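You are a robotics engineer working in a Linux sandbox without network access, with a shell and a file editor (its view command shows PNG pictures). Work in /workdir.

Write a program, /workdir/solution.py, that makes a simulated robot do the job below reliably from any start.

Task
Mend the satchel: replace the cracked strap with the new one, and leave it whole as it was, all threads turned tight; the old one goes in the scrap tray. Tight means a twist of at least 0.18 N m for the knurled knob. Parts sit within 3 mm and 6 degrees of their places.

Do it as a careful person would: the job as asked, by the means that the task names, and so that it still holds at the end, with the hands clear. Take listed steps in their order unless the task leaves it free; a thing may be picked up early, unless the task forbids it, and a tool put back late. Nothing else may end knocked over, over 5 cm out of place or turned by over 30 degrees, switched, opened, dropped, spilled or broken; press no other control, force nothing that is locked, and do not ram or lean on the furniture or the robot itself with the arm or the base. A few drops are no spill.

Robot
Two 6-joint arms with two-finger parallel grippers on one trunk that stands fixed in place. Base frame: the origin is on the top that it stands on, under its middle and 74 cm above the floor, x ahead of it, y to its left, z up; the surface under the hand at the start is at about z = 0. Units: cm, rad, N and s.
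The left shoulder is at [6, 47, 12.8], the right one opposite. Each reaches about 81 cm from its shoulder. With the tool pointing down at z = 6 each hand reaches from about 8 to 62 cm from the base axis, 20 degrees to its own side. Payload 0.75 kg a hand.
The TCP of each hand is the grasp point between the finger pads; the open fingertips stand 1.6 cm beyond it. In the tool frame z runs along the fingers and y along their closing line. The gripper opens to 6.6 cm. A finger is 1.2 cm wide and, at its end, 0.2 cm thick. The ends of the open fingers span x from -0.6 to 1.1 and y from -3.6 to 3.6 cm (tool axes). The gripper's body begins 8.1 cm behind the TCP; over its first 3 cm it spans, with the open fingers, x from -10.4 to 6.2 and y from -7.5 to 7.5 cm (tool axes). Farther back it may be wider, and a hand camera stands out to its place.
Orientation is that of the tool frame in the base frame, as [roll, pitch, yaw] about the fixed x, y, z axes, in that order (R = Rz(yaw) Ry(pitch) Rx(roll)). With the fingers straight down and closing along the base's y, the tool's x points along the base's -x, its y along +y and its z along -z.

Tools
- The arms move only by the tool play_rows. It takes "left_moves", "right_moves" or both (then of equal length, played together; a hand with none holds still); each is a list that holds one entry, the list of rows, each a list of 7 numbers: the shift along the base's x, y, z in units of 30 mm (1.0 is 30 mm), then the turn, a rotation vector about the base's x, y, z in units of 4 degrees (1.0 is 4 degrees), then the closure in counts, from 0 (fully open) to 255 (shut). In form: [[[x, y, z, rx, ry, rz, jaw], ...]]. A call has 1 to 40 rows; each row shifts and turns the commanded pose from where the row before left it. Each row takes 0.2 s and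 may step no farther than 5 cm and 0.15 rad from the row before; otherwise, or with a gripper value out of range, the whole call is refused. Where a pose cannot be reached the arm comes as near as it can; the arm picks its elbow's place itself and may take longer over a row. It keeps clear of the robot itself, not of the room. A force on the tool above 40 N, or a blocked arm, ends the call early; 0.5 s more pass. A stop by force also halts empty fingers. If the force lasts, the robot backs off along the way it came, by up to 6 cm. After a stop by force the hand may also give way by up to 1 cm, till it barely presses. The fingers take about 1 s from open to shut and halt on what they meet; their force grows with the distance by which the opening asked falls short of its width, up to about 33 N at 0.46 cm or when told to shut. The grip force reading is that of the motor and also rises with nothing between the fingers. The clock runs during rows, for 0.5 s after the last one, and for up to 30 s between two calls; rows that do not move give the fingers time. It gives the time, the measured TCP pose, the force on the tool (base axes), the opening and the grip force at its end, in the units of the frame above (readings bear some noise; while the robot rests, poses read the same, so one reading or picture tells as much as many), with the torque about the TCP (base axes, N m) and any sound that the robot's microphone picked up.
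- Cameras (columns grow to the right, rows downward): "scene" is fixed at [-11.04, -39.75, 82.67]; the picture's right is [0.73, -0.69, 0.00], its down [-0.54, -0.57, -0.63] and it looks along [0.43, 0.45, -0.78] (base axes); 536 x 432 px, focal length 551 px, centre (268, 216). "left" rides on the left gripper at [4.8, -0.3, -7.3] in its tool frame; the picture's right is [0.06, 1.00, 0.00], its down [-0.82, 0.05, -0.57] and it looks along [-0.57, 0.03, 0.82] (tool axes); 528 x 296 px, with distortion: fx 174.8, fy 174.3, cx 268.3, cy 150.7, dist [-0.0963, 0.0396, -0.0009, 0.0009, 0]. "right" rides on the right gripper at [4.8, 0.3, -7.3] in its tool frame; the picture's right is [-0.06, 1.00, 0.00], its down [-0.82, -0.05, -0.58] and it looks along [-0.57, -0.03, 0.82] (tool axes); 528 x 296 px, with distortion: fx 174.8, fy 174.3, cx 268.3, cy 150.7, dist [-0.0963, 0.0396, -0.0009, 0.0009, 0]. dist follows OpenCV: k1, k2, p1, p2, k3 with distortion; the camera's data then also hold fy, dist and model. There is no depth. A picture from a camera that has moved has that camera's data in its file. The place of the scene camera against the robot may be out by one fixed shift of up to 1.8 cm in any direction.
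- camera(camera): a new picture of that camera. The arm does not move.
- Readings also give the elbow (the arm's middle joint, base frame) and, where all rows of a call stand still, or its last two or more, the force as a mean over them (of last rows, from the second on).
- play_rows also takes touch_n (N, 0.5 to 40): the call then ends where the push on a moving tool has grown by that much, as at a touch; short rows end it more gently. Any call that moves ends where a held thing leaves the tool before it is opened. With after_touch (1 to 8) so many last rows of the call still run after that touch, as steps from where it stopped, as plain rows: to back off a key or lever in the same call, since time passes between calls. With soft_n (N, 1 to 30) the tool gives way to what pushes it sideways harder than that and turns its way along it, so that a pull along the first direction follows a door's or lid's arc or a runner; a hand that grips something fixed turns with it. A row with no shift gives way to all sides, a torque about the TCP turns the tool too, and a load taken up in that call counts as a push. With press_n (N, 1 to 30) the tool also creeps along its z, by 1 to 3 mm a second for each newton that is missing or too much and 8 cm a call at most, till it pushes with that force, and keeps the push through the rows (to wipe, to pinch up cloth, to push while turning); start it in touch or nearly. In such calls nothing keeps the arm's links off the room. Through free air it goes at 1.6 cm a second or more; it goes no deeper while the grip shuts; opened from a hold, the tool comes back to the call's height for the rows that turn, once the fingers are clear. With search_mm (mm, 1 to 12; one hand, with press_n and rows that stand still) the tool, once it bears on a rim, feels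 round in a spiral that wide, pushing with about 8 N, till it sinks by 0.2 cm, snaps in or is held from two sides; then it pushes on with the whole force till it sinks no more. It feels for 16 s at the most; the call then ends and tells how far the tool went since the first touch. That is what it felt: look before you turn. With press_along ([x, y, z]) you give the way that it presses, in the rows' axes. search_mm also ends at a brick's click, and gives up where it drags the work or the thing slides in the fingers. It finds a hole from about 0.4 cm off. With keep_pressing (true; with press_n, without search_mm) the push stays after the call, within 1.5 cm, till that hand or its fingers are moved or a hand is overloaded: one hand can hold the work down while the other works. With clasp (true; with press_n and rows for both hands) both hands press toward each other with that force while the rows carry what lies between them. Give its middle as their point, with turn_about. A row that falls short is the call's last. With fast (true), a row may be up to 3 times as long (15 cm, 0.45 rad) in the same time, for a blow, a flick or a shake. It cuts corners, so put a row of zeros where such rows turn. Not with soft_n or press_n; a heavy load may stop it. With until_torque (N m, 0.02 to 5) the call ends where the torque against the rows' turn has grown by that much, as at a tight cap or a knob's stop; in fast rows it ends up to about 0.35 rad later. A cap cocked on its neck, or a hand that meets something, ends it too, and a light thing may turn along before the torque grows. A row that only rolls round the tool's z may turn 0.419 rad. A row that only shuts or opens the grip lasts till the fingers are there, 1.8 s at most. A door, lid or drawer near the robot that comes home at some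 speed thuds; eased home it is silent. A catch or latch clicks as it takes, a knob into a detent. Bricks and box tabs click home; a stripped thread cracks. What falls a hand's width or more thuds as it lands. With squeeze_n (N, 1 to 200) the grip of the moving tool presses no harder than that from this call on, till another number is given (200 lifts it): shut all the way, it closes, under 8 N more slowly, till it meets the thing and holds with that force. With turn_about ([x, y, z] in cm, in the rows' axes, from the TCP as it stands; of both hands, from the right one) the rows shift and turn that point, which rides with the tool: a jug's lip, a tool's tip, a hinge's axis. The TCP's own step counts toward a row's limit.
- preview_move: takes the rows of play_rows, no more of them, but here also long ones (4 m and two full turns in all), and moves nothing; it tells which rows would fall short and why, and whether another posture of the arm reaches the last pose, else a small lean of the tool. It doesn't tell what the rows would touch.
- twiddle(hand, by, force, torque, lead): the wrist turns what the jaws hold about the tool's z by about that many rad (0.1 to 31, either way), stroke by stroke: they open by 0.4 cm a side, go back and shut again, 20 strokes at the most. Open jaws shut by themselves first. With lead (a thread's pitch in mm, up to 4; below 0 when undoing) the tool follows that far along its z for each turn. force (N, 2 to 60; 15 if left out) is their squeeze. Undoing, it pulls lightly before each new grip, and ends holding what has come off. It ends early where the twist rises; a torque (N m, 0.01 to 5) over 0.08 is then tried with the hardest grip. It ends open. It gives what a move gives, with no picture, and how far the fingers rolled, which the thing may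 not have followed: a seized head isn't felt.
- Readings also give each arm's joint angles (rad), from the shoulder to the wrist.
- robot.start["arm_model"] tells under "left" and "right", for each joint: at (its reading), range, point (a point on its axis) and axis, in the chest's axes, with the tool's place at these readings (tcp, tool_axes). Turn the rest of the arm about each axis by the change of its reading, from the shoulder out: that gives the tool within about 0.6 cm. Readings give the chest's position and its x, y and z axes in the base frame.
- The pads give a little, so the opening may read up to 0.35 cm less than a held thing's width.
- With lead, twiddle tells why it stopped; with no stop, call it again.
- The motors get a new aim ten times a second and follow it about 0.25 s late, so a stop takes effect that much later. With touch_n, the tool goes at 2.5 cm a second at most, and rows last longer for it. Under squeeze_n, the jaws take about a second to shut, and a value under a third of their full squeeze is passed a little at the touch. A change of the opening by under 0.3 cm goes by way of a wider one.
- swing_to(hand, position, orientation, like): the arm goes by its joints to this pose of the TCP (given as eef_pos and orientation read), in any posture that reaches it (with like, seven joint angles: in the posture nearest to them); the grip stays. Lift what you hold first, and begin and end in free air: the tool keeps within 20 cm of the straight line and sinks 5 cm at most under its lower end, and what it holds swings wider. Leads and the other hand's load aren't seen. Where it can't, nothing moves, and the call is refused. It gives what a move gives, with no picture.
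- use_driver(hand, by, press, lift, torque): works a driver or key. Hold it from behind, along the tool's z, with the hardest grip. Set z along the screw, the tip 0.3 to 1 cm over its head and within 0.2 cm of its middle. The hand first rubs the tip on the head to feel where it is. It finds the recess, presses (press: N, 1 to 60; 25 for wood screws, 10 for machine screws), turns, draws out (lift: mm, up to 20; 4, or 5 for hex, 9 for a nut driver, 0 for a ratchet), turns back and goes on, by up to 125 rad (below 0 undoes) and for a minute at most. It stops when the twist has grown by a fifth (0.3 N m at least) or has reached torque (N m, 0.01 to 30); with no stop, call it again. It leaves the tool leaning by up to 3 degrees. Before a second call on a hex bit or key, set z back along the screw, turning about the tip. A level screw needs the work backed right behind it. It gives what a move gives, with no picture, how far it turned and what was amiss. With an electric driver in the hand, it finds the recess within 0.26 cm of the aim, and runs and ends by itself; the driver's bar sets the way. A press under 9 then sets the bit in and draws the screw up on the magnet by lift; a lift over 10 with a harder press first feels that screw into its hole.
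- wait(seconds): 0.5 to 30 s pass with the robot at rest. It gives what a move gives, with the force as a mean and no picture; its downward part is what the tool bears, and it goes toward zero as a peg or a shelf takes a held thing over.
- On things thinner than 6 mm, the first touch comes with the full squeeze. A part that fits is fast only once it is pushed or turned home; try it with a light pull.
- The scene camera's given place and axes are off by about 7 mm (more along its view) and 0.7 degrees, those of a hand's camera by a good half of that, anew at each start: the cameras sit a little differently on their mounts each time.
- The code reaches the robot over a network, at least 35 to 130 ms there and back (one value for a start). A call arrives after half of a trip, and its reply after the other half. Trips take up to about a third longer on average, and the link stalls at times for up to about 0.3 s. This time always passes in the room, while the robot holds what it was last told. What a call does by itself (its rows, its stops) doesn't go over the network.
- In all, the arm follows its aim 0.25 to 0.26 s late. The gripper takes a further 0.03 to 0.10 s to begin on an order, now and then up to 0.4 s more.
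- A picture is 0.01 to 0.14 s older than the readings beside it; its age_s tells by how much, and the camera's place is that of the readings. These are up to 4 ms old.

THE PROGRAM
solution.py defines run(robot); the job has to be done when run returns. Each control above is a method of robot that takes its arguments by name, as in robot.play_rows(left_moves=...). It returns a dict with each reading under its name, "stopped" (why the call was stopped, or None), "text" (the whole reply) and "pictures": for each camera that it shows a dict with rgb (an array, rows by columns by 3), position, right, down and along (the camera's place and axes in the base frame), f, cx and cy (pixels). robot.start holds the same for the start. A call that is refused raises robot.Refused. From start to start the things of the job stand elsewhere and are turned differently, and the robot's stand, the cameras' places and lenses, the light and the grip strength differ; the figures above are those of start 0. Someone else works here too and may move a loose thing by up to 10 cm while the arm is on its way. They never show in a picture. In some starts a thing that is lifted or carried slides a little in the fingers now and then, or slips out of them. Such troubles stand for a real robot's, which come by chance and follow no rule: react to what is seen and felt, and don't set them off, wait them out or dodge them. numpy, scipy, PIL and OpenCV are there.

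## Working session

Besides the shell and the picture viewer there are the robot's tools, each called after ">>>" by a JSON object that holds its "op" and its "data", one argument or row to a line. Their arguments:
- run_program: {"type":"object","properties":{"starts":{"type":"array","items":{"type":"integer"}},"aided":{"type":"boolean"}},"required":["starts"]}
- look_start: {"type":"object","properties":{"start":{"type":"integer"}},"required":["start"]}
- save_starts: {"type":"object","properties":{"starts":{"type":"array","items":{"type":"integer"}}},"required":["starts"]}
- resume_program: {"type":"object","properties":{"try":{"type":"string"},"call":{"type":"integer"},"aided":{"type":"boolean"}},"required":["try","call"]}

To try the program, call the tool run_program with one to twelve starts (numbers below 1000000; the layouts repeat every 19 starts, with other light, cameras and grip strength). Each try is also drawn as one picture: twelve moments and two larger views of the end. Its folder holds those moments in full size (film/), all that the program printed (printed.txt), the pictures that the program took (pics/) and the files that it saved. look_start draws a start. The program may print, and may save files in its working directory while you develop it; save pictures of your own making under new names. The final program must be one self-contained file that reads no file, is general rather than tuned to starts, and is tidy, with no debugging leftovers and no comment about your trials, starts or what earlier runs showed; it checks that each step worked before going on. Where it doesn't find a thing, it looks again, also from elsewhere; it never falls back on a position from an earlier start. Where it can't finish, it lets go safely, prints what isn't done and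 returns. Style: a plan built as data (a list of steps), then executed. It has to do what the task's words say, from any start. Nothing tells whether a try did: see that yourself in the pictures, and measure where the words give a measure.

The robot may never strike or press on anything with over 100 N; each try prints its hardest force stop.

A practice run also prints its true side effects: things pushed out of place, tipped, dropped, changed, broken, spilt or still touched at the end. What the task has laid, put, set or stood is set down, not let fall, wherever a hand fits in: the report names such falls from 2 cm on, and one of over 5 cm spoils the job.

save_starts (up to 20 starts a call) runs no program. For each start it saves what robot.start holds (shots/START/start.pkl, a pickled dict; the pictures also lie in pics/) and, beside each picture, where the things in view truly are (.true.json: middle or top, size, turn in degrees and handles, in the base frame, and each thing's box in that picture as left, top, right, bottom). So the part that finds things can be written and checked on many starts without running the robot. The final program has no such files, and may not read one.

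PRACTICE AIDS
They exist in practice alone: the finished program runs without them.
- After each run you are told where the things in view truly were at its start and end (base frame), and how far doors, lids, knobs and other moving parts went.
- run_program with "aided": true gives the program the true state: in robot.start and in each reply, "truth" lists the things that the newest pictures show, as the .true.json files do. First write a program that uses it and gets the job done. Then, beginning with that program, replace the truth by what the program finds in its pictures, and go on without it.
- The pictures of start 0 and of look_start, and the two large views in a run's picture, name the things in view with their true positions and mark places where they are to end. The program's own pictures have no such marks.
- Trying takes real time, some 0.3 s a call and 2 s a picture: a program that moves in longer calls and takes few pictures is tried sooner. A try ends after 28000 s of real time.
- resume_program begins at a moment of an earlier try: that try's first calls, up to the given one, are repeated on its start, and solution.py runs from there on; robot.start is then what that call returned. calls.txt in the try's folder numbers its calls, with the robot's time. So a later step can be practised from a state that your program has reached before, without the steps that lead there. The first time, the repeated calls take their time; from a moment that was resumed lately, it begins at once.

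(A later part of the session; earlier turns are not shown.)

```bash
cd /workdir && cat src/b_view.py
```

```text
# ---------------------------------------------------------------- pictures

class View:
    """One picture with its lens and the camera's pose in the base frame."""

    def __init__(self, picture):
        self.rgb = np.asarray(picture["rgb"], np.float32)
        red, green, blue = np.moveaxis(self.rgb, -1, 0)
        self.pale = green + blue + 20
        self.warm = (red - blue) / (red + blue + 20)
        self.dark = -np.log(red + 10)
        red, green, blue = np.moveaxis(cv2.GaussianBlur(self.rgb, (0, 0), 0.9), -1, 0)
        self.brass = (green - blue) / (green + blue + 10)
        self.tan = np.clip(np.log((red + 6) / (green + 6)) + 0.12, 0, np.abs(np.log((green + 6) / (blue + 6)))) ** 2
        self.focal = np.array([picture["f"], picture.get("fy", picture["f"])])
        self.centre = np.array([picture["cx"], picture["cy"]]) - 0.5
        self.dist = picture.get("dist", np.zeros(5))
        self.pose = pose(picture["position"], squared([picture[k] for k in ("right", "down", "along")]))

    @cached_property
    def thread(self):
        """High near thin bright lines on red leather."""
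        lines = cv2.morphologyEx(np.log(self.pale), cv2.MORPH_TOPHAT, np.ones((5, 5)))
        lines *= cv2.blur(self.warm, (9, 9)) > 0.22
        return cv2.GaussianBlur(cv2.dilate(lines, np.ones((5, 5))), (0, 0), 2)

    @cached_property
    def slate(self):
        """High on blue-grey, and unknown on the black of the robot."""
        light = self.rgb.mean(2)
        return np.where(light > 0.3 * np.percentile(light, 80), -self.warm - 0.05 * np.log(light + 1), np.nan)

    def project(self, points):
        """Pixels of points in the camera's frame."""
        x, y = np.moveaxis(points[..., :2] / np.maximum(points[..., 2:], 0.1), -1, 0)
        k1, k2, p1, p2, k3 = self.dist
        r2 = x * x + y * y
        radial = 1 + r2 * (k1 + r2 * (k2 + r2 * k3))
        bent = np.stack([x * radial + 2 * p1 * x * y + p2 * (r2 + 2 * x * x),
                         y * radial + p1 * (r2 + 2 * y * y) + 2 * p2 * x * y], -1)
        return bent * self.focal + self.centre

    def inside(self, pixels, margin=3):
        size = np.array(self.rgb.shape[1::-1])
        return ((pixels > margin) & (pixels < size - 1 - margin)).all(-1)

    def sample(self, image, pixels):
        flat = np.clip(pixels, -9, 9999).reshape(len(pixels), -1, 2).astype(np.float32)
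        values = cv2.remap(image, flat, None, cv2.INTER_LINEAR, borderMode=cv2.BORDER_REPLICATE)
        return values.reshape(pixels.shape[:-1] + image.shape[2:])

    def profiles(self, image, place, curve, reach, spread=2):
        """Image values across a model curve, in half-pixel steps from its left to its right."""
        pixels = self.project(carry(place, curve[:, :3]))
        along = self.project(carry(place, curve[:, :3] + 0.02 * curve[:, 3:])) - pixels
        along /= np.linalg.norm(along, axis=1, keepdims=True) + 1e-9
        across = along[:, ::-1] * [-1, 1]
        steps = np.arange(-2 * reach, 2 * reach + 1) / 2
        grid = (pixels[:, None, None] + steps[:, None, None] * across[:, None, None]
                + np.arange(-spread, spread + 1)[:, None] * along[:, None, None])
        return pixels, across, self.sample(image, grid).mean(2)

    def misses(self, place, marks):
        """How far, in pixels, the model lies beside the marks (rows: point, pixel, normal)."""
        return ((self.project(carry(place, marks[:, :3])) - marks[:, 3:5]) * marks[:, 5:7]).sum(1)

    def stitches(self, place, curve, reach, flank=3, least=0.25):
        """Marks on the thin bright lines nearest to a model curve."""
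        k = 2 * flank
        pixels, across, rows = self.profiles(self.pale, place, curve, reach + flank, 3)
        rise = np.log(rows[:, k:-k] / np.maximum(rows[:, :-2 * k], rows[:, 2 * k:]))
        best = rise.argmax(1) + k
        steps = np.arange(1 - k, k)
        near = np.take_along_axis(rows, best[:, None] + steps, 1)
        floor = 0.6 * near[:, [0, -1]].max(1) + 0.4 * near.max(1)
        weight = np.maximum(near - floor[:, None], 0) + 1e-9
        offset = (best + weight @ steps / weight.sum(1)) / 2 - reach - flank
        found = pixels + offset[:, None] * across
        keep = (rise.max(1) > least) & self.inside(found) & self.inside(pixels)
        return np.hstack([curve[:, :3], found, across])[keep]

    def edges(self, image, place, curve, reach, least):
        """Marks where an image's values rise most steeply across a model curve."""
        pixels, across, rows = self.profiles(image, place, curve, reach + 2, 1)
        rise = rows[:, 6:-2] - rows[:, 2:-6]
        best = rise.argmax(1)
        near = np.take_along_axis(rows, best[:, None] + np.arange(9), 1)
        weight = np.maximum(np.diff(near), 0) ** 2 + 1e-12
        offset = (best + weight @ (np.arange(8) - 3.5) / weight.sum(1)) / 2 - reach
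        found = pixels + offset[:, None] * across
        keep = (rise.max(1) > least) & self.inside(found) & self.inside(pixels)
        return np.hstack([curve[:, :3], found, across])[keep]

    def finger_edges(self, place, width, reach):
        """Marks where the dark fingers end."""
        curve = mirrored(FINGER + [0, width / 2, 0, 0, 0, 0])
        pixels, across, rows = self.profiles(self.rgb.max(2) + 8, place, curve, reach + 4)
        rise = np.log(rows[:, 12:-4] / rows[:, 4:-12]) * (rows[:, 4:-12] < 80)
        best = rise.argmax(1) + 9
        weight = np.maximum(np.diff(np.take_along_axis(rows, best[:, None] + np.arange(-6, 7), 1)), 0) ** 2 + 1e-9
        offset = (best + weight @ (np.arange(12) - 5.5) / weight.sum(1)) / 2 - reach - 4
        found = pixels + offset[:, None] * across
        return np.hstack([curve[:, :3], found, across])[(rise.max(1) > 0.45) & self.inside(found)]

    def search(self, kind, z, area):
        """Level places at height z where the picture looks like a kind of thing, with scores of up to 1."""
        pad = int(np.linalg.norm(kind.pairs[..., :2], axis=-1).max() / kind.cell) + 2
        xs, ys = (np.arange(low - pad * kind.cell, high + pad * kind.cell, kind.cell) for low, high in area)
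        grid = np.stack(np.broadcast_arrays(xs[:, None], ys, z + kind.pairs[..., 2].mean()), -1)
        points = carry(inv(self.pose), grid)
        pixels = self.project(points)
        seen = (np.linalg.norm(points[..., :2], axis=-1) < 2.2 * points[..., 2]) & self.inside(pixels, 1)
        top = np.where(seen, self.sample(getattr(self, kind.image), pixels), np.nan) / kind.contrast
        rows, columns = len(xs) - 2 * pad, len(ys) - 2 * pad
        scores = np.zeros((len(kind.yaws), rows, columns), np.float32)
        for score, yaw in zip(scores, kind.yaws):
            cells = np.rint(carry(pose(turn=yaw * Z), kind.pairs)[..., :2] / kind.cell).astype(int) + pad
            for (a, b), (c, d) in cells:
                rise = top[a:a + rows, b:b + columns] - top[c:c + rows, d:d + columns]
                score += np.where(np.isnan(rise), 0.2, np.clip(rise, -0.5, 1)) / len(cells)
        best = scores.max(0)
        peaks = np.argwhere((best == cv2.dilate(best, np.ones((pad, pad)))) & (best > kind.least))
        return [(best[i, j], pose((xs[i + pad], ys[j + pad], z), kind.yaws[scores[:, i, j].argmax()] * Z))
                for i, j in peaks]


def fit_model(view, place_of, marks_of, mean, cov, reaches, start=None, noise=0.35):
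    """Fit parameters with a Gaussian prior so that a model lies on its marks in a picture.

    Returns the parameters, their covariance and the marks that agree."""
    root = np.linalg.cholesky(cov)
    u = np.zeros(len(mean)) if start is None else np.linalg.solve(root, start - mean)
    for reach in reaches:
        marks = marks_of(view, place_of(mean + root @ u), reach)
        scale = max(reach / 5, 0.5)
        for _ in range(3):
            miss = view.misses(place_of(mean + root @ u), marks)
            slope = np.stack([view.misses(place_of(mean + root @ (u + 1e-3 * e)), marks) - miss
                              for e in np.eye(len(u))], 1) / 1e-3
            weight = 1 / (1 + (miss / scale) ** 2) / (2 * noise * scale) ** 2
            info = np.eye(len(u)) + slope.T @ (weight[:, None] * slope)
            u = u - np.linalg.solve(info, u + slope.T @ (weight * miss))
    fitted = mean + root @ u
    return fitted, root @ np.linalg.inv(info) @ root.T, marks[np.abs(view.misses(place_of(fitted), marks)) < 1.2]


def satchel_marks(view, place, reach):
    return view.stitches(place, STITCHES, reach)


def strap_marks(view, place, reach):
    if reach > 3:
        return view.edges(view.tan, place, STRAP_EDGE, reach, 0.04)
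    return view.stitches(place, STRAP_SEAM, reach, 2, 0.06)


def tray_marks(view, place, reach):
    return view.edges(view.dark, place, TRAY_RIM, reach, 0.25)


def knob_marks(view, place, reach):
    rim = np.unique((view.project(carry(place, KNOB_RINGS[:, :3])) @ COMPASS.T).argmax(0))
    return view.edges(view.brass, place, KNOB_RINGS[rim], reach, 0.1)


def spread(shift, height, tilt, yaw):
    """Standard deviations of a pose, its angles given in degrees."""
    return np.array([shift, shift, height, tilt * DEG, tilt * DEG, yaw * DEG])


# A kind of thing is first searched for: the named image should be higher by `contrast` at the first point of each
# pair than at the second. It is then fitted to its marks, of which `enough` have to agree.
Kind = namedtuple("Kind", "name image pairs contrast yaws cell least marks enough sd")
SATCHEL = Kind("satchel", "thread", flanks(STITCHES[::2], 0, -2.2), 0.3, np.arange(-88, 89, 4) * DEG, 0.5, 0.3,
               satchel_marks, 45, spread(2, 0.02, 0.1, 6))
TRAY = Kind("scrap tray", "slate", flanks(TRAY_RIM, 1.1, 1.7), 0.09, np.arange(-90, 90, 6) * DEG, 0.6, 0.45,
            tray_marks, 24, spread(2, 0.3, 1, 6))
NEW_STRAP = Kind("new strap", "tan", np.vstack([flanks(STRAP_EDGE, 0.6, 0.7), LEATHER_AND_KEEPER]), 0.15,
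                 np.arange(0, 360, 8) * DEG, 0.4, 0.55, strap_marks, 32, spread(1.2, 0.7, 8, 6))
KNOB = Kind("knob", "brass", flanks(arc((0, 0, 0.7), 1.3, 360, 0, 16), 0.5, 0.6), 0.15, [0], 0.2, 0.6,
            knob_marks, 12, spread(0.6, 0.02, 0.1, 0.1))
```

```bash
cd /workdir && cat src/c_arm.py; cat src/dev.py; cat src/build.sh
```

```text
# ---------------------------------------------------------------- an arm

JOINTS = [0, 1, 3, 4, 5, 6]                         # the readings that belong to real joints
BENT = [0.2, 1.6, 0, 1.3, 0.8]                      # a working posture, from the second joint on
WRIST, STRETCH = 20.0, 59.8                         # TCP to wrist; shoulder to wrist at the most
ELBOW_ROOM = 2.5                                    # how far the elbow may go behind the shoulder, toward a wall
SPIN = 2.97                                         # the last joint's range to either side
OPEN = 6.6
# What an arm estimates: its joints' offsets, its camera's seat, the watched thing's pose and the tool's play.
OFFSETS, MOUNT, THING, SLACK = (slice(i, i + 6) for i in (0, 6, 12, 18))
MOUNT_SD, SLACK_SD = spread(0.5, 0.5, 0.3, 0.3), spread(0.06, 0.06, 0.12, 0.12)


class Arm:
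    """One arm: its kinematics, what its camera has taught about its errors, and its moves."""

    def __init__(self, robot, side):
        self.robot, self.side = robot, side
        start = robot.start
        model = start["arm_model"][side]
        chest = pose(start["chest position"], squared(start["chest axes"]))
        self.zero = np.array(model["at"])[JOINTS]
        self.limits = np.array(model["range"])[JOINTS]
        self.pivots = carry(chest, np.array(model["point"])[JOINTS])
        axes = np.array(model["axis"])[JOINTS] @ chest[:3, :3].T
        self.axes = axes / np.linalg.norm(axes, axis=1, keepdims=True)
        self.home = chest @ pose(model["tcp"], squared(model["tool_axes"]))
        self.clockwise = np.sign(self.axes[5] @ self.home[:3, 2])
        self.jaw, self.sense, self.bias = 0, None, None
        self.take(start)
        self.aim = self.q.copy()
        self.mount = inv(self.forward(self.q)) @ View(start["pictures"][side]).pose
        self.kind, self.origin, self.state = None, np.eye(4), np.zeros(24)
        self.cov = np.diag(np.r_[np.array([1, 1.2, 1.2, 2.5, 2.5, 2.5]) * DEG, MOUNT_SD, np.ones(6), SLACK_SD] ** 2)

    # kinematics, by the readings

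    def links(self, q):
        frames = [np.eye(4)]
        for pivot, axis, angle in zip(self.pivots, self.axes, q - self.zero):
            turn = cv2.Rodrigues(axis * angle)[0]
            frames.append(frames[-1] @ pose(pivot - turn @ pivot, turn))
        return frames

    def forward(self, q):
        return self.links(q)[-1] @ self.home

    def jacobian(self, q):
        frames = self.links(q)
        tcp = (frames[-1] @ self.home)[:3, 3]
        axes = np.array([f[:3, :3] @ a for f, a in zip(frames, self.axes)])
        pivots = np.array([carry(f, p) for f, p in zip(frames, self.pivots)])
        return np.hstack([np.cross(axes, tcp - pivots), axes]).T

    def inverse(self, target, q):
        """Joint angles near q for a pose, or None if it is out of reach."""
        for _ in range(40):
            miss = gap(target, self.forward(q))
            if np.abs(miss).max() < 1e-5:
                return q
            step = np.linalg.lstsq(self.jacobian(q), miss, rcond=1e-5)[0]
            q = q + step * min(1, 0.3 / np.abs(step).max())
        return None

    def take(self, reply):
        """Keep the readings of a reply; the pose refines the rounded joint angles."""
        read = pose(reply[self.side + "_eef_pos"],
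                    Rotation.from_euler("xyz", reply[self.side + "_orientation"]).as_matrix())
        angles = np.array(reply[self.side + "_joint angles"])[JOINTS]
        noise = np.r_[[0.015] * 3, [6e-4] * 3]
        both = np.vstack([self.jacobian(angles) / noise[:, None], np.eye(6) / 1e-3])
        miss = np.r_[gap(read, self.forward(angles)) / noise, np.zeros(6)]
        self.q = angles + np.linalg.lstsq(both, miss, rcond=None)[0]
        self.width = reply[self.side + "_grip_width"]
        self.force = np.array(reply[self.side + "_contact_force"])
        self.twist = -np.array(reply[self.side + "_wrist_torque"]) @ read[:3, 2]

    # kinematics, as they truly are

    def tool(self, q=None, state=None):
        state = self.state if state is None else state
        return moved(self.forward((self.q if q is None else q) + state[OFFSETS]), state[SLACK])

    def camera(self, state=None):
        state = self.state if state is None else state
        return self.tool(state=state) @ self.mount @ nudge(state[MOUNT])

    def place(self, state=None):
        """Where the watched thing is."""
        return moved(self.origin, (self.state if state is None else state)[THING])

    def angles_for(self, target, seed):
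        """The joint readings near a seed at which the tool is truly at a pose, or None."""
        q = self.inverse(moved(target, -self.state[SLACK]), seed + self.state[OFFSETS])
        return None if q is None else q - self.state[OFFSETS]

    def posture(self, target):
        """Joint readings for a pose that keep the arm within its limits and off the wall, or None."""
        yaw = heading(target @ DOWN)
        q = self.angles_for(moved(target, np.r_[0, 0, 0, -yaw * Z]), np.r_[self.zero[0], BENT])
        if q is not None:
            q[5] -= self.clockwise * yaw
            q = self.angles_for(target, q)
        if q is None:
            return None
        near = self.q[5] + wrap(q[5] - self.q[5])
        q[5] = np.clip(near if abs(near) < SPIN + 0.3 else wrap(near), -SPIN, SPIN)
        links = self.links(q)
        stretch = norm(carry(links[-1] @ self.home, -WRIST * Z) - self.pivots[1])
        behind = abs(carry(links[2], self.pivots[2])[1]) - abs(self.pivots[1][1])
        within = ((q > self.limits[:, 0] + 0.05) & (q < self.limits[:, 1] - 0.05)).all()
        return q if within and stretch < STRETCH and behind < ELBOW_ROOM else None

    def reach(self, target):
        """Joint readings for a pose, with the tool leaned about its TCP no more than it takes to get there."""
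        about = np.cross(Z, target[:3, 3] - self.pivots[1])
        for lean in sorted(np.arange(-48, 49, 2) * DEG, key=abs):
            q = self.posture(moved(target, np.r_[0, 0, 0, lean * about / norm(about)]))
            if q is not None:
                return q
        raise Trouble(f"the {self.side} arm cannot reach {np.round(target[:3, 3])}")

    # learning from pictures

    def forget(self, part, mean, sd):
        self.state[part] = mean
        self.cov[part, :] = self.cov[:, part] = 0
        self.cov[part, part] = np.diag(np.square(sd))

    def watch(self, kind, place):
        self.kind, self.origin = kind, place
        self.forget(THING, 0, kind.sd)
        self.cov[OFFSETS, OFFSETS] += np.eye(6) * (0.1 * DEG) ** 2

    def doubt(self, shift=0.25, yaw=1.0):
        """Allow for the watched thing having slid."""
        self.cov[THING, THING] += np.diag(spread(shift, 0, 0, yaw) ** 2)

    def picture(self):
        view = View(self.robot.camera(camera=self.side)["pictures"][self.side])
        self.forget(SLACK, 0, SLACK_SD)
        view.pose = self.camera()
        return view

    def fit_mount(self, view):
        """Learn from the fingers' outline how the camera sits on the hand."""
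        def place_of(v):
            return inv(self.mount @ nudge(v))

        def marks_of(view, place, reach):
            return view.finger_edges(place, self.width, reach)

        fits = [fit_model(view, place_of, marks_of, np.zeros(6), np.diag(MOUNT_SD ** 2), (30, 20, 12, 6, 3),
                          np.r_[0, 0, z, 0, 0, 0]) for z in (0, -0.9, 0.9)]
        mount, cov, marks = max(fits, key=lambda fit: len(fit[2]))
        if len(marks) < 48:
            return False
        self.forget(MOUNT, mount, np.zeros(6))
        self.cov[MOUNT, MOUNT] = cov
        return True

    def fit(self, view, guesses=None):
        """Learn where the hand is against the watched thing, starting from the estimate or from fresh guesses."""
        def place_of(state):
            return inv(self.camera(state)) @ self.place(state)

        fits = []
        for guess in guesses or [None]:
            if guess is None:
                self.doubt(0.05, 0.1)
            else:
                self.origin = guess
                self.forget(THING, 0, self.kind.sd)
            for reaches in [(8, 5, 3, 3)] if guess is None else [(8, 5, 3, 3), (18, 12, 8, 5, 3, 3)]:
                fits.append((self.origin, *fit_model(view, place_of, self.kind.marks, self.state, self.cov, reaches)))
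        origin, state, cov, marks = max(fits, key=lambda fit: len(fit[3]))
        self.seen = len(marks)
        if len(marks) < self.kind.enough:
            return False
        self.origin, self.state, self.cov = origin, state, cov
        view.pose = self.camera()
        return True

    # moves

    def play(self, aims, **options):
        """Send the command through a list of joint angles, one row each."""
        poses = [self.forward(q) for q in [self.aim, *aims]]
        steps = [gap(b, a) for a, b in zip(poses, poses[1:])]
        rows = [[*map(float, s[:3] / 3), *map(float, s[3:] / (4 * DEG)), self.jaw] for s in steps]
        reply = self.robot.play_rows(**{self.side + "_moves": [rows]}, **options)
        self.take(reply)
        self.aim = self.q.copy() if reply["stopped"] else aims[-1]
        if reply["stopped"]:
            raise Trouble(reply["stopped"])

    def anchor(self):
        """Name the commanded pose outright, in free air, so that it is known exactly."""
        here, aim = self.forward(self.q), self.q.copy()
        self.take(self.robot.swing_to(hand=self.side, position=here[:3, 3].tolist(),
                                      orientation=Rotation.from_matrix(here[:3, :3]).as_euler("xyz").tolist()))
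        self.aim = aim

    def lead(self, q, sense=0):
        """How far the command has to lead the joints, against the arm's weight and their friction."""
        lever = norm((carry(self.forward(q), -WRIST * Z) - self.pivots[1])[:2])
        return (np.array([0, -0.41 * lever, -9, 0, 0, 0]) + sense * np.array([5, 0.25 * lever, 8, 2, 2, 5])) * 1e-3

    def relax(self):
        """Bring the command to the middle of the friction, where the joints rest most firmly."""
        self.play([self.q + self.lead(self.q)])

    def glide(self, target, pace=2.5):
        """Move the TCP in a straight line to a pose; the wrist turns the way that its joints allow."""
        way, here = self.reach(target) - self.q, self.tool()[:3, 3]
        shift = target[:3, 3] - here
        rows = int(np.ceil(max(norm(shift) / pace, np.abs(way).max() / 0.1, 1.5) * 1.6))
        path = [self.q] * 3
        for share in (1 - np.cos(np.pi * np.arange(1, rows + 1) / rows)) / 2:
            between = self.q + way * share
            q = self.angles_for(pose(here + shift * share, self.tool(between)[:3, :3]), between)
            path.append(between if q is None else np.r_[q[:5], np.clip(q[5], -SPIN, SPIN)])
        aims = [q + self.lead(q, np.clip((q - before) / 2e-3, -1, 1)) for before, q in zip(path, path[3:])]
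        for i in range(0, len(aims), 40):
            self.play(aims[i:i + 40])

    def rise(self, height):
        """Go straight up by so much, gently at first; returns how far the tool came."""
        start = self.tool()
        self.glide(moved(start, height * Z), pace=max(height / 4, 0.25))
        return self.tool()[2, 3] - start[2, 3]

    def settle(self, target, within=0.05, towards=-Z):
        """Come to a pose finely: every joint arrives from the same side, so its friction repeats."""
        goal = self.reach(target)
        sense = np.sign(np.linalg.solve(self.jacobian(goal), np.r_[towards, 0, 0, 0]) + 1e-3)
        if not np.array_equal(sense, self.sense):
            self.sense, self.bias = sense, np.zeros(6)
        run_up = 2 * (self.lead(goal, sense) - self.lead(goal)) + 0.008 * sense
        for attempt in range(7):
            aim = goal + self.lead(goal, sense) + self.bias
            self.play([aim - share * run_up for share in (1, 1, 0.45, 0.25, 0.1, 0, 0)])
            miss = gap(self.tool(), self.tool(goal))
            self.bias = self.bias + (goal - self.q) * (0.9 if norm(miss[:3]) > 0.25 else 0.5)
            if norm(miss[:3] * [1, 1, 0.4]) < within * (1 + attempt / 5) and norm(miss[3:]) < 0.6 * DEG:
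                break

    def sink(self, depth, towards=-Z):
        """Go on from a settled pose in short steps; returns whether the tool came to bear on something."""
        start, aim, q = self.tool(), self.aim, self.q
        for asked in np.linspace(0, depth, int(np.ceil(depth / 0.2)) + 1)[1:]:
            goal = self.angles_for(moved(start, towards * asked), q)
            if goal is None:
                raise Trouble(f"the {self.side} arm cannot reach down")
            self.play([(self.aim + aim + goal - q) / 2, aim + goal - q])
            self.lag = asked - gap(self.tool(), start)[:3] @ towards
            if self.lag > 0.28 or (self.lag > 0.1 and -self.force @ towards > 3.5):
                return True
        return False

    def roll(self, angle):
        """Turn the last joint alone; a positive angle is clockwise from above."""
        rows = int(np.ceil(abs(angle) / 0.25 + 1e-6))
        way = np.r_[np.zeros(5), angle * self.clockwise]
        self.play([self.aim + way * (i + 1) / rows for i in range(rows)])

    def roll_to(self, angle):
        self.roll(angle - self.aim[5] * self.clockwise)

    def open(self, width=OPEN):
        self.jaw = int(round(255 * (1 - width / OPEN)))
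        self.play([self.aim])

    def shut(self, squeeze):
        self.jaw = 255
        self.play([self.aim], squeeze_n=squeeze)


import pickle, builtins
np.set_printoptions(suppress=True, precision=2, linewidth=170)
def log(*a):
    with open("log.txt", "a") as f: builtins.print(*a, file=f)
def e6(v): return np.r_[v[:3], v[3:] / DEG]
def p6(t): return e6(gap(t, np.eye(4)))
def truth(reply): return {t['name']: t for t in reply.get('truth', []) if 'centre' in t}
def tlog(reply,*names):
    for n,t in truth(reply).items():
        if any(k in n for k in names): log('    true',n,t['centre'],t['yaw'],t['tilt'],t['foot_top_z'])
FLAT=np.array([1,1,0.02,0.1*DEG,0.1*DEG,3*DEG])
def snap(arm, name, wide=False, marks=satchel_marks, enough=35, show=('knob','new')):
    r = arm.robot.camera(camera=arm.side); view = View(r['pictures'][arm.side]); view.pose = arm.camera()
    ok = marks and arm.fit(view, marks, enough, wide)
    log('snap', name, ok, getattr(arm,'seen',0), 'tool in thing', e6(gap(inv(arm.place()) @ arm.tool(), DOWN)), 'thing',p6(arm.place()),'w', arm.width)
    tlog(r,*show); arm.truth=truth(r)
    pickle.dump(dict(pic=r['pictures'][arm.side], cam=arm.camera(), tool=arm.tool(), sat=arm.place(), truth=truth(r), width=arm.width, ok=ok), open(name + '.pkl', 'wb'))
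    cv2.imwrite(name + '.png', r['pictures'][arm.side]['rgb'][..., ::-1])
    return view
def rl(a,tag):
    r=a.reply; h=a.side
    log('  ',tag,'t',r['time_s'],'tool',e6(gap(inv(a.place()) @ a.tool(), DOWN)),'lead',np.round((a.aim-a.q)*1e3),'F',r[h+'_contact_force'],'M',r[h+'_wrist_torque'],'w',a.width,r[h+'_grip_force'],r['stopped'] or '', {k:v for k,v in r.items() if 'sound' in k or 'heard' in k or 'mic' in k} or '')
def at(a,u,v,z,yaw=0): return a.place() @ pose((u, v, z), yaw*DEG*Z) @ DOWN
def lift(a,h):
    q=a.angles_for(moved(a.tool(),Z*h)); a.follow([a.q+(q-a.q)*k for k in (0.3,0.7,1,1)])
def revive(robot):
    """Make a resumed start look like a real one."""
    log('start keys',list(robot.start))
    if 'arm_model' not in robot.start or len(robot.start.get('pictures',{}))<3:
        old=pickle.load(open(f'/workdir/shots/{START}/start.pkl','rb'))
        r=dict(robot.wait(seconds=0.5)); r['pictures']={}; T={}
        for c in ('left','right','scene'):
            p=robot.camera(camera=c); r['pictures'].update(p['pictures']); T.update(truth(p))
        r['truth']=list(T.values()); r['arm_model']=old['arm_model']
        robot.start=r
cd /workdir/src; cat a_geom.py b_view.py c_arm.py dev.py "$@" > ../solution.py
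```

```bash
cd /workdir && wc -l src/old/*.py && cat src/old/x9.py && echo ------- && cat src/old/x10.py
```

```text
   98 src/old/a_geom.py
  123 src/old/b_view.py
  261 src/old/c_arm.py
   37 src/old/dev.py
   24 src/old/x1.py
   11 src/old/x10.py
   27 src/old/x11.py
   13 src/old/x2.py
   25 src/old/x3.py
   31 src/old/x4.py
   25 src/old/x5.py
   57 src/old/x6.py
   30 src/old/x7.py
   33 src/old/x8.py
   20 src/old/x9.py
  815 total
START=14
def run(robot):
    revive(robot)
    a=Arm(robot,'right'); T=truth(robot.start); k=T['leather satchel']
    a.anchor(); a.glide(moved(a.tool(),Z*6)); a.grip(6.6); a.glide(pose((32,-26,22))@DOWN); log('mount', a.fit_mount(a.picture()), e6(a.state[MOUNT]))
    sat=pose((*k['centre'][:2],6),(k['yaw']+90)*DEG*Z)@pose((-3,0,0)); a.watch(sat,FLAT)
    a.glide(moved(at(a,-2,0,13),[0,-3,0])); snap(a,'b0',True); a.glide(at(a,-2,0,7)); snap(a,'b1')
    a.glide(at(a,0,0,4.5)); a.grip(4.0); snap(a,'b2'); a.glide(at(a,0,0,2.8))
    for i in range(3):
        a.settle(at(a,0,0,2.35-0.08*i)); a.relax(); q6=a.aim[5]; a.roll(-2.95-q6); a.grip(0,squeeze_n=20 if i<2 else 200); rl(a,'grip')
        n=4 if i==0 else 40; high=0
        for k in range(n):
            a.roll(5.9/n if i<2 else 0.04); rl(a,f'on {k}'); 
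            if '\n' in a.reply['text'] and ('sound' in a.reply['text'] or 'crack' in a.reply['text']): log(a.reply['text'])
            m=a.reply['right_wrist_torque'][2]
            if i>0 and m>0.3: high+=1
            if high>2 : break
        a.grip(4.0); a.roll(q6-a.aim[5]); snap(a,f's{i+1}')
    log(robot.camera(camera='right')['truth'])
    a.glide(at(a,0,0,8))
-------
START=14
def run(robot):
    r=robot.start
    log(r['text'])
    for k in range(90):
        r=robot.play_rows(right_moves=[[[0,0,0,0,0,-0.04/(4*DEG),255]]])
        log(k,r['right_joint angles'][6],r['right_wrist_torque'],r['right_contact_force'],r['right_grip_width'],r['stopped'],[ (t['yaw'],t['centre']) for t in r.get('truth',[]) if t['name'] in('knurled knob','leather satchel') and 'centre' in t])
        if r['right_wrist_torque'][2]>0.15:
            p=robot.camera(camera='right'); tlog(p,'knob','satchel','new')
        if r['right_wrist_torque'][2]>0.6 or abs(r['right_joint angles'][6])>3.0: break
    log(r['text'])
```

```bash
cd /workdir && cat src/old/x8.py; echo -----; cat src/old/x7.py; echo ----; cat src/old/x11.py; grep -n "def fit_held" -A25 src/old/c_arm.py; cat my/s0.py
```

```text
START=14
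def knob_at(a,view,guess,sd=(0.4,0.4,0.01)):
    base=inv(a.camera())@guess
    v,cov,m=settle_fit(view,lambda x:base@nudge(x),knob_marks,np.zeros(6),np.diag(np.r_[sd,.001,.001,.001]**2),(14,8,5,3))
    log('   knob',len(m),p6(inv(a.place())@guess@nudge(v))[:3]); return guess@nudge(v)
def run(robot):
    revive(robot)
    a=Arm(robot,'right'); T=truth(robot.start); k=T['leather satchel']
    a.anchor(); a.glide(moved(a.tool(),Z*6)); a.grip(6.6); a.glide(pose((32,-26,22))@DOWN); log('mount', a.fit_mount(a.picture()), e6(a.state[MOUNT]))
    sat=pose((*k['centre'][:2],6),(k['yaw']+90)*DEG*Z)@pose((-3,0,0)); a.watch(sat,FLAT)
    a.glide(moved(at(a,-2,0,13),[0,-3,0])); snap(a,'b0',True); a.glide(at(a,-2,0,7)); snap(a,'b1')
    a.glide(at(a,3,-7,5)); a.grip(4.4); kn=knob_at(a,snap(a,'b2'),a.place()@pose((3,-7,0)))
    a.glide(kn@pose((0,0,2.5))@DOWN); a.settle(kn@pose((0,0,1.9))@DOWN,within=0.04); a.relax(); a.grip(0,squeeze_n=20); rl(a,'grip')
    kn=knob_at(a,snap(a,'b3'),kn); held=inv(a.tool())@kn; log('held',e6(gap(inv(held),DOWN)))
    def over(z,du=0,dv=0): return a.place()@pose((du,dv,z))@inv(held)
    def where(): log('      knob in satchel',p6(inv(a.place())@a.tool()@held))
    lift(a,1.0); lift(a,1.0); a.glide(over(1.9)); knob_at(a,snap(a,'i0'),a.tool()@held); where()
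    for i,(du,dv) in enumerate([(0.1,0),(0.2,0),(0.3,0),(0,0.15),(0,-0.25),(-0.15,0),(0,0)]):
        log('TRY',du,dv)
        a.settle(over(1.45,du,dv),within=0.04); rl(a,f'settled {a.tries}'); where()
        for z in (1.1,0.85):
            a.glide(over(z,du,dv)); rl(a,f'down {z}'); where()
        knob_at(a,snap(a,f'j{i}'),a.tool()@held); where()
        if i==6: break
        lift(a,0.8)
    q6=a.aim[5]; a.roll(-2.95-q6); rl(a,'backed'); where()
    for k in range(4): a.roll(5.9/4); rl(a,'on'); where()
    aim=a.aim.copy(); lift(a,0.3); rl(a,'pull'); where(); a.play([aim]); 
    a.grip(4.0); a.roll(q6-2.95); snap(a,'s0')
    for i in range(4):
        a.settle(at(a,0,0,2.75-0.1*i)); a.relax(); q6=a.aim[5]; a.roll(-2.95-q6); a.grip(0,squeeze_n=20); rl(a,'grip')
        for k in range(2): a.roll(5.9/2); rl(a,'on')
        a.grip(4.0); a.roll(q6-2.95); snap(a,f's{i+1}')
-----
START=14
def run(robot):
    revive(robot)
    a=Arm(robot,'right'); T=truth(robot.start); k=T['leather satchel']
    a.anchor(); a.glide(pose((32,-26,22))@DOWN); log('mount', a.fit_mount(a.picture()), e6(a.state[MOUNT]))
    sat=pose((*k['centre'][:2],6),(k['yaw']+90)*DEG*Z)@pose((-3,0,0)); a.watch(sat,FLAT)
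    a.glide(moved(at(a,-2,0,13),[0,-3,0])); snap(a,'b0',True); a.glide(at(a,-2,0,7)); snap(a,'b1'); sat=a.place()
    t=T['new strap']; a.watch(pose((*t['centre'][:2],t['foot_top_z'][0]),(t['yaw']+90)*DEG*Z)@pose((2.6,0,0)),[1.5,1.5,0.5,6*DEG,6*DEG,5*DEG])
    a.glide(moved(at(a,-2,0,13),[0,0,0])); a.glide(at(a,-2,0,8)); snap(a,'n0',True,strap_marks,25)
    a.glide(at(a,-3.55,0,4)); snap(a,'n1',False,strap_marks,25); a.grip(5.2)
    a.glide(at(a,-3.55,0,2.3)); a.settle(at(a,-3.55,0,1.8)); a.relax(); snap(a,'n2',False,strap_marks,25)
    a.grip(0,squeeze_n=25); rl(a,'grip'); held=inv(a.tool())@a.place(); sd=np.r_[0.3,0.1,0.3,2*DEG,4*DEG,2*DEG]
    def measure(name,held,**k):
        v=snap(a,name,**k); held,n=a.fit_held(v,strap_marks,held,sd); log('held',n,e6(gap(inv(held),DOWN))); return held
    held=measure('n3',held,marks=None)
    lift(a,1); a.glide(moved(a.tool(),Z*8.5)); held=measure('n4',held,marks=None)
    a.watch(sat,FLAT*0.5)
    def over(z,du=0,dv=0): return a.place()@pose((du,dv,z))@inv(held)
    def where(): log('      strap in satchel',p6(inv(a.place())@a.tool()@held))
    a.glide(over(3)); held=measure('i0',held,wide=True); where()
    a.glide(over(1.6)); held=measure('i1',held); where()
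    for i,(du,dv) in enumerate([(0,0),(0.1,0),(-0.1,0),(0,0.1),(0,-0.1),(0.2,0),(0,0.2),(0,0)]):
        log('TRY',du,dv)
        a.settle(over(1.2,du,dv),within=0.04); rl(a,f'settled {a.tries}'); where()
        for z in (0.7,0.2,-0.15):
            a.glide(over(z,du,dv)); rl(a,f'down {z}'); where()
        held=measure(f'j{i}',held); where()
        if i==7: break
        lift(a,0.8); lift(a,0.8); held=measure(f'k{i}',held); where()
    a.relax(); a.grip(5.2); measure('m0',held); a.glide(at(a,-3.55,0,4)); measure('m1',inv(a.tool())@a.place()); where()
----
def spot(x,y,z,yaw=0): return pose((x,y,z),yaw*DEG*Z)@DOWN
def go(a,t):
    r=a.glide(t); log('  at',p6(a.tool()@DOWN),'q',a.q,'elbow',r[a.side+'_elbow'],'F',a.force,r['stopped'])
def run(robot):
    T=truth(robot.start); log(T); k=T['leather satchel']
    arms={s:Arm(robot,s) for s in ('right','left')}
    for s,a in arms.items():
        a.anchor(); go(a,spot(33,31 if s=='left' else -31,20)); v=snap(a,s[0]+'park',marks=None,show=()); log('mount',a.fit_mount(v),e6(a.state[MOUNT]))
    sat=pose((*k['centre'][:2],6),(k['yaw']+90)*DEG*Z)@pose((-3,0,0))
    a=arms['right']; a.take(robot.wait(seconds=0.5)); a.watch(sat,FLAT)
    go(a,spot(22,-8,22)); snap(a,'r0',marks=None,show=())
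    go(a,at(a,-2,0,12)); snap(a,'r1',True,show=())
    go(a,at(a,-2,0,6)); snap(a,'r2',show=())
    go(a,spot(30,-18,20,-90)); snap(a,'r3',marks=None,show=())
    go(a,spot(25,-28,19)); snap(a,'r4',marks=None,show=())
    t=a.truth.get('new strap') or T['new strap']
    a.watch(pose((*t['centre'][:2],t['centre'][2]-0.6),(t['yaw']+90)*DEG*Z)@pose((2.6,0,0)),[1.5,1.5,0.5,10*DEG,10*DEG,5*DEG])
    go(a,at(a,-2,0,13)); snap(a,'n0',marks=None,show=('new',))
    go(a,at(a,-2,0,8)); snap(a,'n1',True,strap_marks,25,show=('new',))
    a.grip(4.6); go(a,at(a,-3.55,0,5)); snap(a,'n2',False,strap_marks,25,show=('new',))
    go(a,at(a,-2,0,12)); go(a,spot(33,-31,20))
    a=arms['left']; a.take(robot.wait(seconds=0.5)); a.watch(sat,FLAT)
    go(a,moved(at(a,-2,0,13),[0,4,0])); snap(a,'l0',True,show=())
    go(a,spot(30,10,21,90)); snap(a,'l1',marks=None,show=())
    go(a,spot(24,22,21)); snap(a,'l2',marks=None,show=())
    t=a.truth.get('scrap tray') or T['scrap tray']
    go(a,pose((*t['centre'][:2],0),(t['yaw']+90)*DEG*Z)@pose((-3,0,12))@DOWN); snap(a,'l3',marks=None,show=('tray',))
177:    def fit_held(self, view, marks_of, guess, sd):
178-        """The pose of a held thing in the tool's frame, and how many marks agree with it."""
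179-        to_camera = inv(self.mount @ nudge(self.state[MOUNT]))
180-        v, _, marks = settle_fit(view, lambda v: to_camera @ guess @ nudge(v), marks_of, np.zeros(6),
181-                                 np.diag(np.square(sd)), (12, 8, 5, 3, 3, 2))
182-        return guess @ nudge(v), len(marks)
183-
184-    def play(self, aims, **options):
185-        """Send the command through a list of joint angles, one row each."""
186-        poses = [self.forward(q) for q in [self.aim, *aims]]
187-        steps = [gap(b, a) for a, b in zip(poses, poses[1:])]
188-        rows = [[*map(float, s[:3] / 3), *map(float, s[3:] / (4 * DEG)), self.jaw] for s in steps]
189-        reply = self.take(self.robot.play_rows(**{self.side + "_moves": [rows]}, **options))
190-        self.aim = self.q.copy() if reply["stopped"] else aims[-1]
191-        return reply
192-
193-    def lead(self, q, sense=0):
194-        """How far the command has to lead the joints, against the arm's weight and their friction."""
195-        reach = norm((carry(self.forward(q), -WRIST * Z) - self.pivots[1])[:2])
196-        return (np.array([0, -0.41 * reach, -9, 0, 0, 0]) + sense * np.array([5, 0.25 * reach, 8, 2, 2, 5])) * 1e-3
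197-
198-    def follow(self, path, **options):
199-        """Lead the joints along a path of readings."""
200-        known = [self.q, *path]
201-        aims = [q + self.lead(q, np.clip((q - known[max(i - 2, 0)]) / 2e-3, -1, 1)) for i, q in enumerate(path)]
202-        for i in range(0, len(aims), 40):
exec(open('/workdir/my/lib.py').read())
import time,re
def load(s,n):
    f=glob.glob(f'/workdir/runs/02[01]_start{s}/{n}.pkl')[0]; d=pickle.load(open(f,'rb')); v=View(d['pic']); v.pose=d['cam']
    T=eval(open(f.replace(n+'.pkl','log.txt')).readline()); T.update(d['truth']); return v,T,d
def strap_true(t): return pose((*t['centre'][:2],t['centre'][2]-0.6),(t['yaw']+90)*DEG*Z)@pose((2.6,0,0))
def sat_true(k): return pose((*k['centre'][:2],6),(k['yaw']+90)*DEG*Z)@pose((-3,0,0))
def tray_true(t): return pose((*t['centre'][:2],0),(t['yaw']+90)*DEG*Z)
```

View /workdir/start0/pics/000_scene.png

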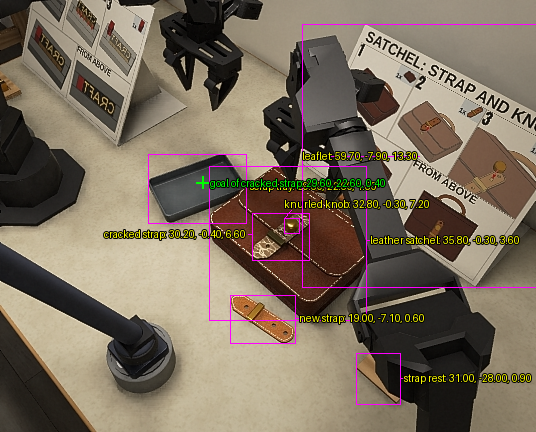

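```bash
cd /workdir && cat src/old/x5.py; echo -----; cat src/old/x6.py; ls runs; ls runs/01[0-9]*; cat my/lib.py my/mont.py
```

```text
def run(robot):
    arms = {h: Arm(robot, h) for h in ('left', 'right')}
    rng=np.random.default_rng(int(abs(robot.start['right_eef_pos'][0])*100))
    out=[]
    for h, s in (('left', 1), ('right', -1)):
        a = arms[h]; a.take(arms['left'].reply)
        a.glide(pose((32, 26 * s, 22)) @ DOWN); a.anchor()
    for h, s in (('left', 1), ('right', -1)):
        a = arms[h]; a.take(robot.wait(seconds=0.5))
        for p in [(30,26,14),(40,24,14),(22,22,14),(26,8,16),(28,0,16),(22,-2,16),(32,2,16),(30,10,22),(36,32,14)]:
            yaw=rng.uniform(-1.2,1.2)
            t=pose((p[0],p[1]*s,p[2]),yaw*Z)@DOWN
            if a.angles_for(t) is None: continue
            try: a.glide(t)
            except Trouble as e: log(e); continue
            base=a.aim.copy()
            for k in range(2):
                sg=rng.choice([-1,1],6)
                for d in (1,-1):
                    sense=sg*d
                    a.play([base-sense*0.022,base-sense*0.045,base-sense*0.045,base-sense*0.03,base-sense*0.018,base-sense*0.008,base,base])
                    r=a.reply
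                    out.append(dict(h=h,q=a.q.copy(),aim=a.aim.copy(),sense=sense,F=r[h+'_contact_force'],M=r[h+'_wrist_torque'],stop=r['stopped']))
        a.glide(pose((32, 26 * s, 22)) @ DOWN)
    pickle.dump((out,robot.start['arm_model'],robot.start['chest position']),open('id.pkl','wb'))
-----
def relative(a, view):
    base = inv(a.camera()) @ a.satchel()
    v, cov, marks = settle_fit(view, lambda v: base @ nudge(v), lambda p, r: view.stitches(p, STITCHES, r), np.zeros(6), np.diag(np.r_[[0.5]*3, [2*DEG]*3]**2), (16, 10, 5, 3, 3))
    t = inv(base @ nudge(v)) @ inv(a.camera()) @ a.tool()
    log('   relative', len(marks), e6(gap(t, DOWN)))
    return t
def at(a,u,v,z,yaw=0): return a.satchel() @ pose((u, v, z), yaw*DEG*Z) @ DOWN
def lift(a,h):
    q=a.angles_for(moved(a.tool(),Z*h)); a.follow([a.q+(q-a.q)*k for k in (0.3,0.7,1,1)])
def raw(a,name):
    r = a.robot.camera(camera=a.side)
    pickle.dump(dict(pic=r['pictures'][a.side], cam=a.camera(), tool=a.tool(), sat=a.satchel(), truth=truth(r), width=a.width), open(name + '.pkl', 'wb'))
    cv2.imwrite(name + '.png', r['pictures'][a.side]['rgb'][..., ::-1]); log('raw',name); tlog(r,'knob','cracked','new')
    return r
def undo(a):
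    a.glide(at(a,-2,0,8)); snap(a,'b1')
    a.glide(at(a,0,0,4.5)); rl(a,'glide'); a.grip(4.0); snap(a,'b2')
    a.glide(at(a,0,0,2.8)); rl(a,'glide'); total=0
    for i in range(9):
        e=a.settle(at(a,0,0,2.2+0.016*total)); rl(a,f'settled {a.tries}'); a.relax(); rl(a,'relaxed')
        q6=a.aim[5]; a.roll(2.95-q6); rl(a,'wound')
        a.grip(0,squeeze_n=20); rl(a,'grip')
        a.roll(-5.9); rl(a,'rolled'); total+=5.9
        aim=a.aim.copy(); z=a.tool()[2,3]; lift(a,0.45); rl(a,'pull'); log('rise',a.tool()[2,3]-z)
        if a.tool()[2,3]-z>0.25 and i>4: break
        a.play([aim]); a.grip(4.0); a.roll(q6+2.95); rl(a,'back'); snap(a,f's{i}')
    lift(a,0.6); rl(a,'lift'); a.roll(q6+2.95); snap(a,'free')
    a.glide(at(a,3,-7,3.2)); rl(a,'over'); snap(a,'over')
    a.glide(at(a,3,-7,1.6),pace=0.4); rl(a,'down'); snap(a,'down')
    a.grip(4.5); a.glide(at(a,3,-7,5)); snap(a,'left_knob')
def old(a,robot):
    a.take(robot.wait(seconds=0.5))
    a.glide(moved(at(a,-2,0,12),[0,4,0])); snap(a,'l0',True)
    a.glide(at(a,-3.65,0,7)); snap(a,'l1'); a.grip(5.2)
    a.glide(at(a,-3.65,0,3.5)); snap(a,'l2')
    a.glide(at(a,-3.65,0,2.2)); a.settle(at(a,-3.65,0,1.7)); rl(a,'settled'); a.relax(); a.grip(0,squeeze_n=20); rl(a,'grip'); snap(a,'l3')
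    lift(a,1.0); rl(a,'lift'); lift(a,1.5); rl(a,'lift'); r=snap(a,'l4')
    t=[t for t in robot.start['truth'] if t['name']=='scrap tray' and 'centre' in t][0]
    yaw=wrap((t['yaw']+90)*DEG)
    goal=pose((*t['centre'][:2],0),yaw*Z)@pose((-1.3,0,2.0))@DOWN
    a.glide(moved(goal,Z*8)); raw(a,'l5'); a.glide(moved(goal,Z*2)); raw(a,'l6')
    for k in (1,0.5,0,-0.5): a.glide(moved(goal,Z*k)); rl(a,f'tray {k}')
    raw(a,'l7'); a.grip(5.0); a.glide(moved(goal,Z*10)); raw(a,'l8')
    a.glide(pose((32, 26, 22)) @ DOWN)
def run(robot):
    arms = boot(robot); a = arms['right']
    undo(a); a.glide(pose((32, -26, 22)) @ DOWN); a.grip(6.6)
    arms['left'].forget(SATCHEL,a.state[SATCHEL],[1.5,1.5,0.05])
    old(arms['left'],robot); a.take(arms['left'].reply)
    for i,(u,v,z,yaw) in enumerate([(-2,0,8,0),(-4,0,4,0),(0,0,3.5,0),(-2,-2,4,60),(-2,2,4,-60),(-2,0,4,-90)]):
        a.glide(at(a,u,v,z,yaw)); snap(a,f'p{i}')
    a.glide(at(a,-2,0,10)); a.roll(0.01)
    t=truth(robot.start)['new strap']; log(t)
    s=pose(t['centre'],t['yaw']*DEG*Z)
    a.glide(pose((*t['centre'][:2],16))@DOWN); raw(a,'n0')
    for i,(dx,dy,z,yaw) in enumerate([(3,0,8,0),(0,3,8,90),(0,-3,8,-90),(0,0,5,0),(0,0,5,60),(0,0,5,-60)]):
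        a.glide(pose((t['centre'][0],t['centre'][1],z+1),0*Z)@pose((dx,dy,0))@DOWN); a.roll(-yaw*DEG+1e-3); raw(a,f'n{i+1}'); a.roll(yaw*DEG+1e-3)
002_start1
003_start0
004_start5
005_start14
005_start16
005_start5
008_start14
008_start16
008_start5
009_start5
010_start5
011_start5
012_start5
013_start5
014_start0
014_start14
014_start16
014_start5
015_start14
016_start14
017_start14
018_start14
019_start14
020_start19
020_start20
020_start21
020_start22
020_start23
020_start24
020_start25
020_start26
020_start27
020_start28
020_start29
020_start30
021_start31
021_start32
021_start33
021_start34
021_start35
021_start36
021_start37
runs/010_start5:
b0.pkl
b0.png
calls.txt
film
film.png
log.txt
pics
printed.txt
solution.py

runs/011_start5:
b0.pkl
b0.png
b1.pkl
b1.png
b2.pkl
b2.png
b3.pkl
b3.png
b4.pkl
b4.png
b5.pkl
b5.png
calls.txt
film
film.png
log.txt
pics
printed.txt
solution.py
tw0.pkl
tw0.png
tw1.pkl
tw1.png
tw2.pkl
tw2.png
tw3.pkl
tw3.png

runs/012_start5:
b0.pkl
b0.png
b1.pkl
b1.png
b2.pkl
b2.png
calls.txt
film
film.png
free.pkl
free.png
log.txt
pics
printed.txt
s0.pkl
s0.png
s1.pkl
s1.png
s2.pkl
s2.png
s3.pkl
s3.png
s4.pkl
s4.png
s5.pkl
s5.png
s6.pkl
s6.png
solution.py
up.pkl
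up.png

runs/013_start5:
b0.pkl
b0.png
b1.pkl
b1.png
b2.pkl
b2.png
calls.txt
film
film.png
free.pkl
free.png
log.txt
over.pkl
over.png
pics
printed.txt
s0.pkl
s0.png
s1.pkl
s1.png
s10.pkl
s10.png
s2.pkl
s2.png
s3.pkl
s3.png
s4.pkl
s4.png
s5.pkl
s5.png
s6.pkl
s6.png
s7.pkl
s7.png
s8.pkl
s8.png
s9.pkl
s9.png
solution.py
up.pkl
up.png

runs/014_start0:
calls.txt
film
film.png
id.pkl
pics
printed.txt
solution.py

runs/014_start14:
calls.txt
film
film.png
id.pkl
pics
printed.txt
solution.py

runs/014_start16:
calls.txt
film
film.png
id.pkl
pics
printed.txt
solution.py

runs/014_start5:
calls.txt
film
film.png
id.pkl
pics
printed.txt
solution.py

runs/015_start14:
b0.pkl
b0.png
b1.pkl
b1.png
b2.pkl
b2.png
calls.txt
down.pkl
down.png
film
film.png
free.pkl
free.png
l0.pkl
l0.png
l1.pkl
l1.png
l2.pkl
l2.png
l3.pkl
l3.png
l4.pkl
l4.png
l5.pkl
l5.png
l6.pkl
l6.png
l7.pkl
l7.png
l8.pkl
l8.png
left_knob.pkl
left_knob.png
log.txt
n0.pkl
n0.png
n1.pkl
n1.png
n2.pkl
n2.png
n3.pkl
n3.png
n4.pkl
n4.png
n5.pkl
n5.png
n6.pkl
n6.png
over.pkl
over.png
p0.pkl
p0.png
p1.pkl
p1.png
p2.pkl
p2.png
p3.pkl
p3.png
p4.pkl
p4.png
p5.pkl
p5.png
pics
printed.txt
s0.pkl
s0.png
s1.pkl
s1.png
s2.pkl
s2.png
s3.pkl
s3.png
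s4.pkl
s4.png
s5.pkl
s5.png
solution.py

runs/016_start14:
b0.pkl
b0.png
b1.pkl
b1.png
calls.txt
film
film.png
i0.pkl
i0.png
i1.pkl
i1.png
j0.pkl
j0.png
j1.pkl
j1.png
j2.pkl
j2.png
j3.pkl
j3.png
j4.pkl
j4.png
j5.pkl
j5.png
j6.pkl
j6.png
j7.pkl
j7.png
k0.pkl
k0.png
k1.pkl
k1.png
k2.pkl
k2.png
k3.pkl
k3.png
k4.pkl
k4.png
k5.pkl
k5.png
k6.pkl
k6.png
log.txt
m0.pkl
m0.png
m1.pkl
m1.png
n0.pkl
n0.png
n1.pkl
n1.png
n2.pkl
n2.png
n3.pkl
n3.png
n4.pkl
n4.png
pics
printed.txt
solution.py

runs/017_start14:
b0.pkl
b0.png
b1.pkl
b1.png
b2.pkl
b2.png
b3.pkl
b3.png
calls.txt
film
film.png
i0.pkl
i0.png
j0.pkl
j0.png
j1.pkl
j1.png
j2.pkl
j2.png
j3.pkl
j3.png
j4.pkl
j4.png
j5.pkl
j5.png
j6.pkl
j6.png
log.txt
pics
printed.txt
s0.pkl
s0.png
s1.pkl
s1.png
s2.pkl
s2.png
s3.pkl
s3.png
s4.pkl
s4.png
solution.py

runs/018_start14:
b0.pkl
b0.png
b1.pkl
b1.png
b2.pkl
b2.png
calls.txt
film
film.png
log.txt
pics
printed.txt
s1.pkl
s1.png
s2.pkl
s2.png
s3.pkl
s3.png
solution.py

runs/019_start14:
calls.txt
film
film.png
log.txt
pics
printed.txt
solution.py
import sys; sys.path.insert(0,'/workdir/my')
exec(open('/workdir/src/a_geom.py').read()); exec(open('/workdir/src/b_view.py').read()); exec(open('/workdir/src/c_arm.py').read())
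import pickle, json, glob
import vis0
from vis0 import rect, draw, sheet
np.set_printoptions(suppress=True, precision=2, linewidth=170)
def e6(v): return np.r_[v[:3], v[3:] / DEG]
def gain(im): return np.clip((im/255.)**0.6*290,0,255).astype(np.uint8)
def grid(im,u0,v1,res):
    im=np.ascontiguousarray(im)
    for u in np.arange(-10,6): 
        x=int((u-u0)/res); cv2.line(im,(x,0),(x,14),(0,255,0),1); cv2.putText(im,str(u),(x+2,24),0,0.45,(0,255,0))
        for v in range(-2,3): cv2.circle(im,(x,int((v1-v)/res)),1,(0,255,0),-1)
    return im
import sys, cv2, numpy as np
# usage: mont.py out cols scale [rot] files...
out=sys.argv[1]; cols=int(sys.argv[2]); sc=float(sys.argv[3]); fs=sys.argv[4:]
rot=False
if fs[0]=='rot': rot=True; fs=fs[1:]
ims=[]
for f in fs:
    im=cv2.imread(f)
    if rot: im=im[::-1,::-1].copy()
    im=cv2.resize(im,None,fx=sc,fy=sc,interpolation=cv2.INTER_CUBIC if sc>=1 else cv2.INTER_AREA)
    cv2.putText(im,'/'.join(f.split('/')[-3:]).replace('runs/','').replace('.png',''),(4,14),0,0.45,(0,255,0),1)
    ims.append(im)
H=max(i.shape[0] for i in ims); W=max(i.shape[1] for i in ims)
ims=[cv2.copyMakeBorder(i,0,H-i.shape[0],0,W-i.shape[1],0) for i in ims]
while len(ims)%cols: ims.append(ims[0]*0)
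cv2.imwrite(out,np.vstack([np.hstack(ims[i:i+cols]) for i in range(0,len(ims),cols)]))
```

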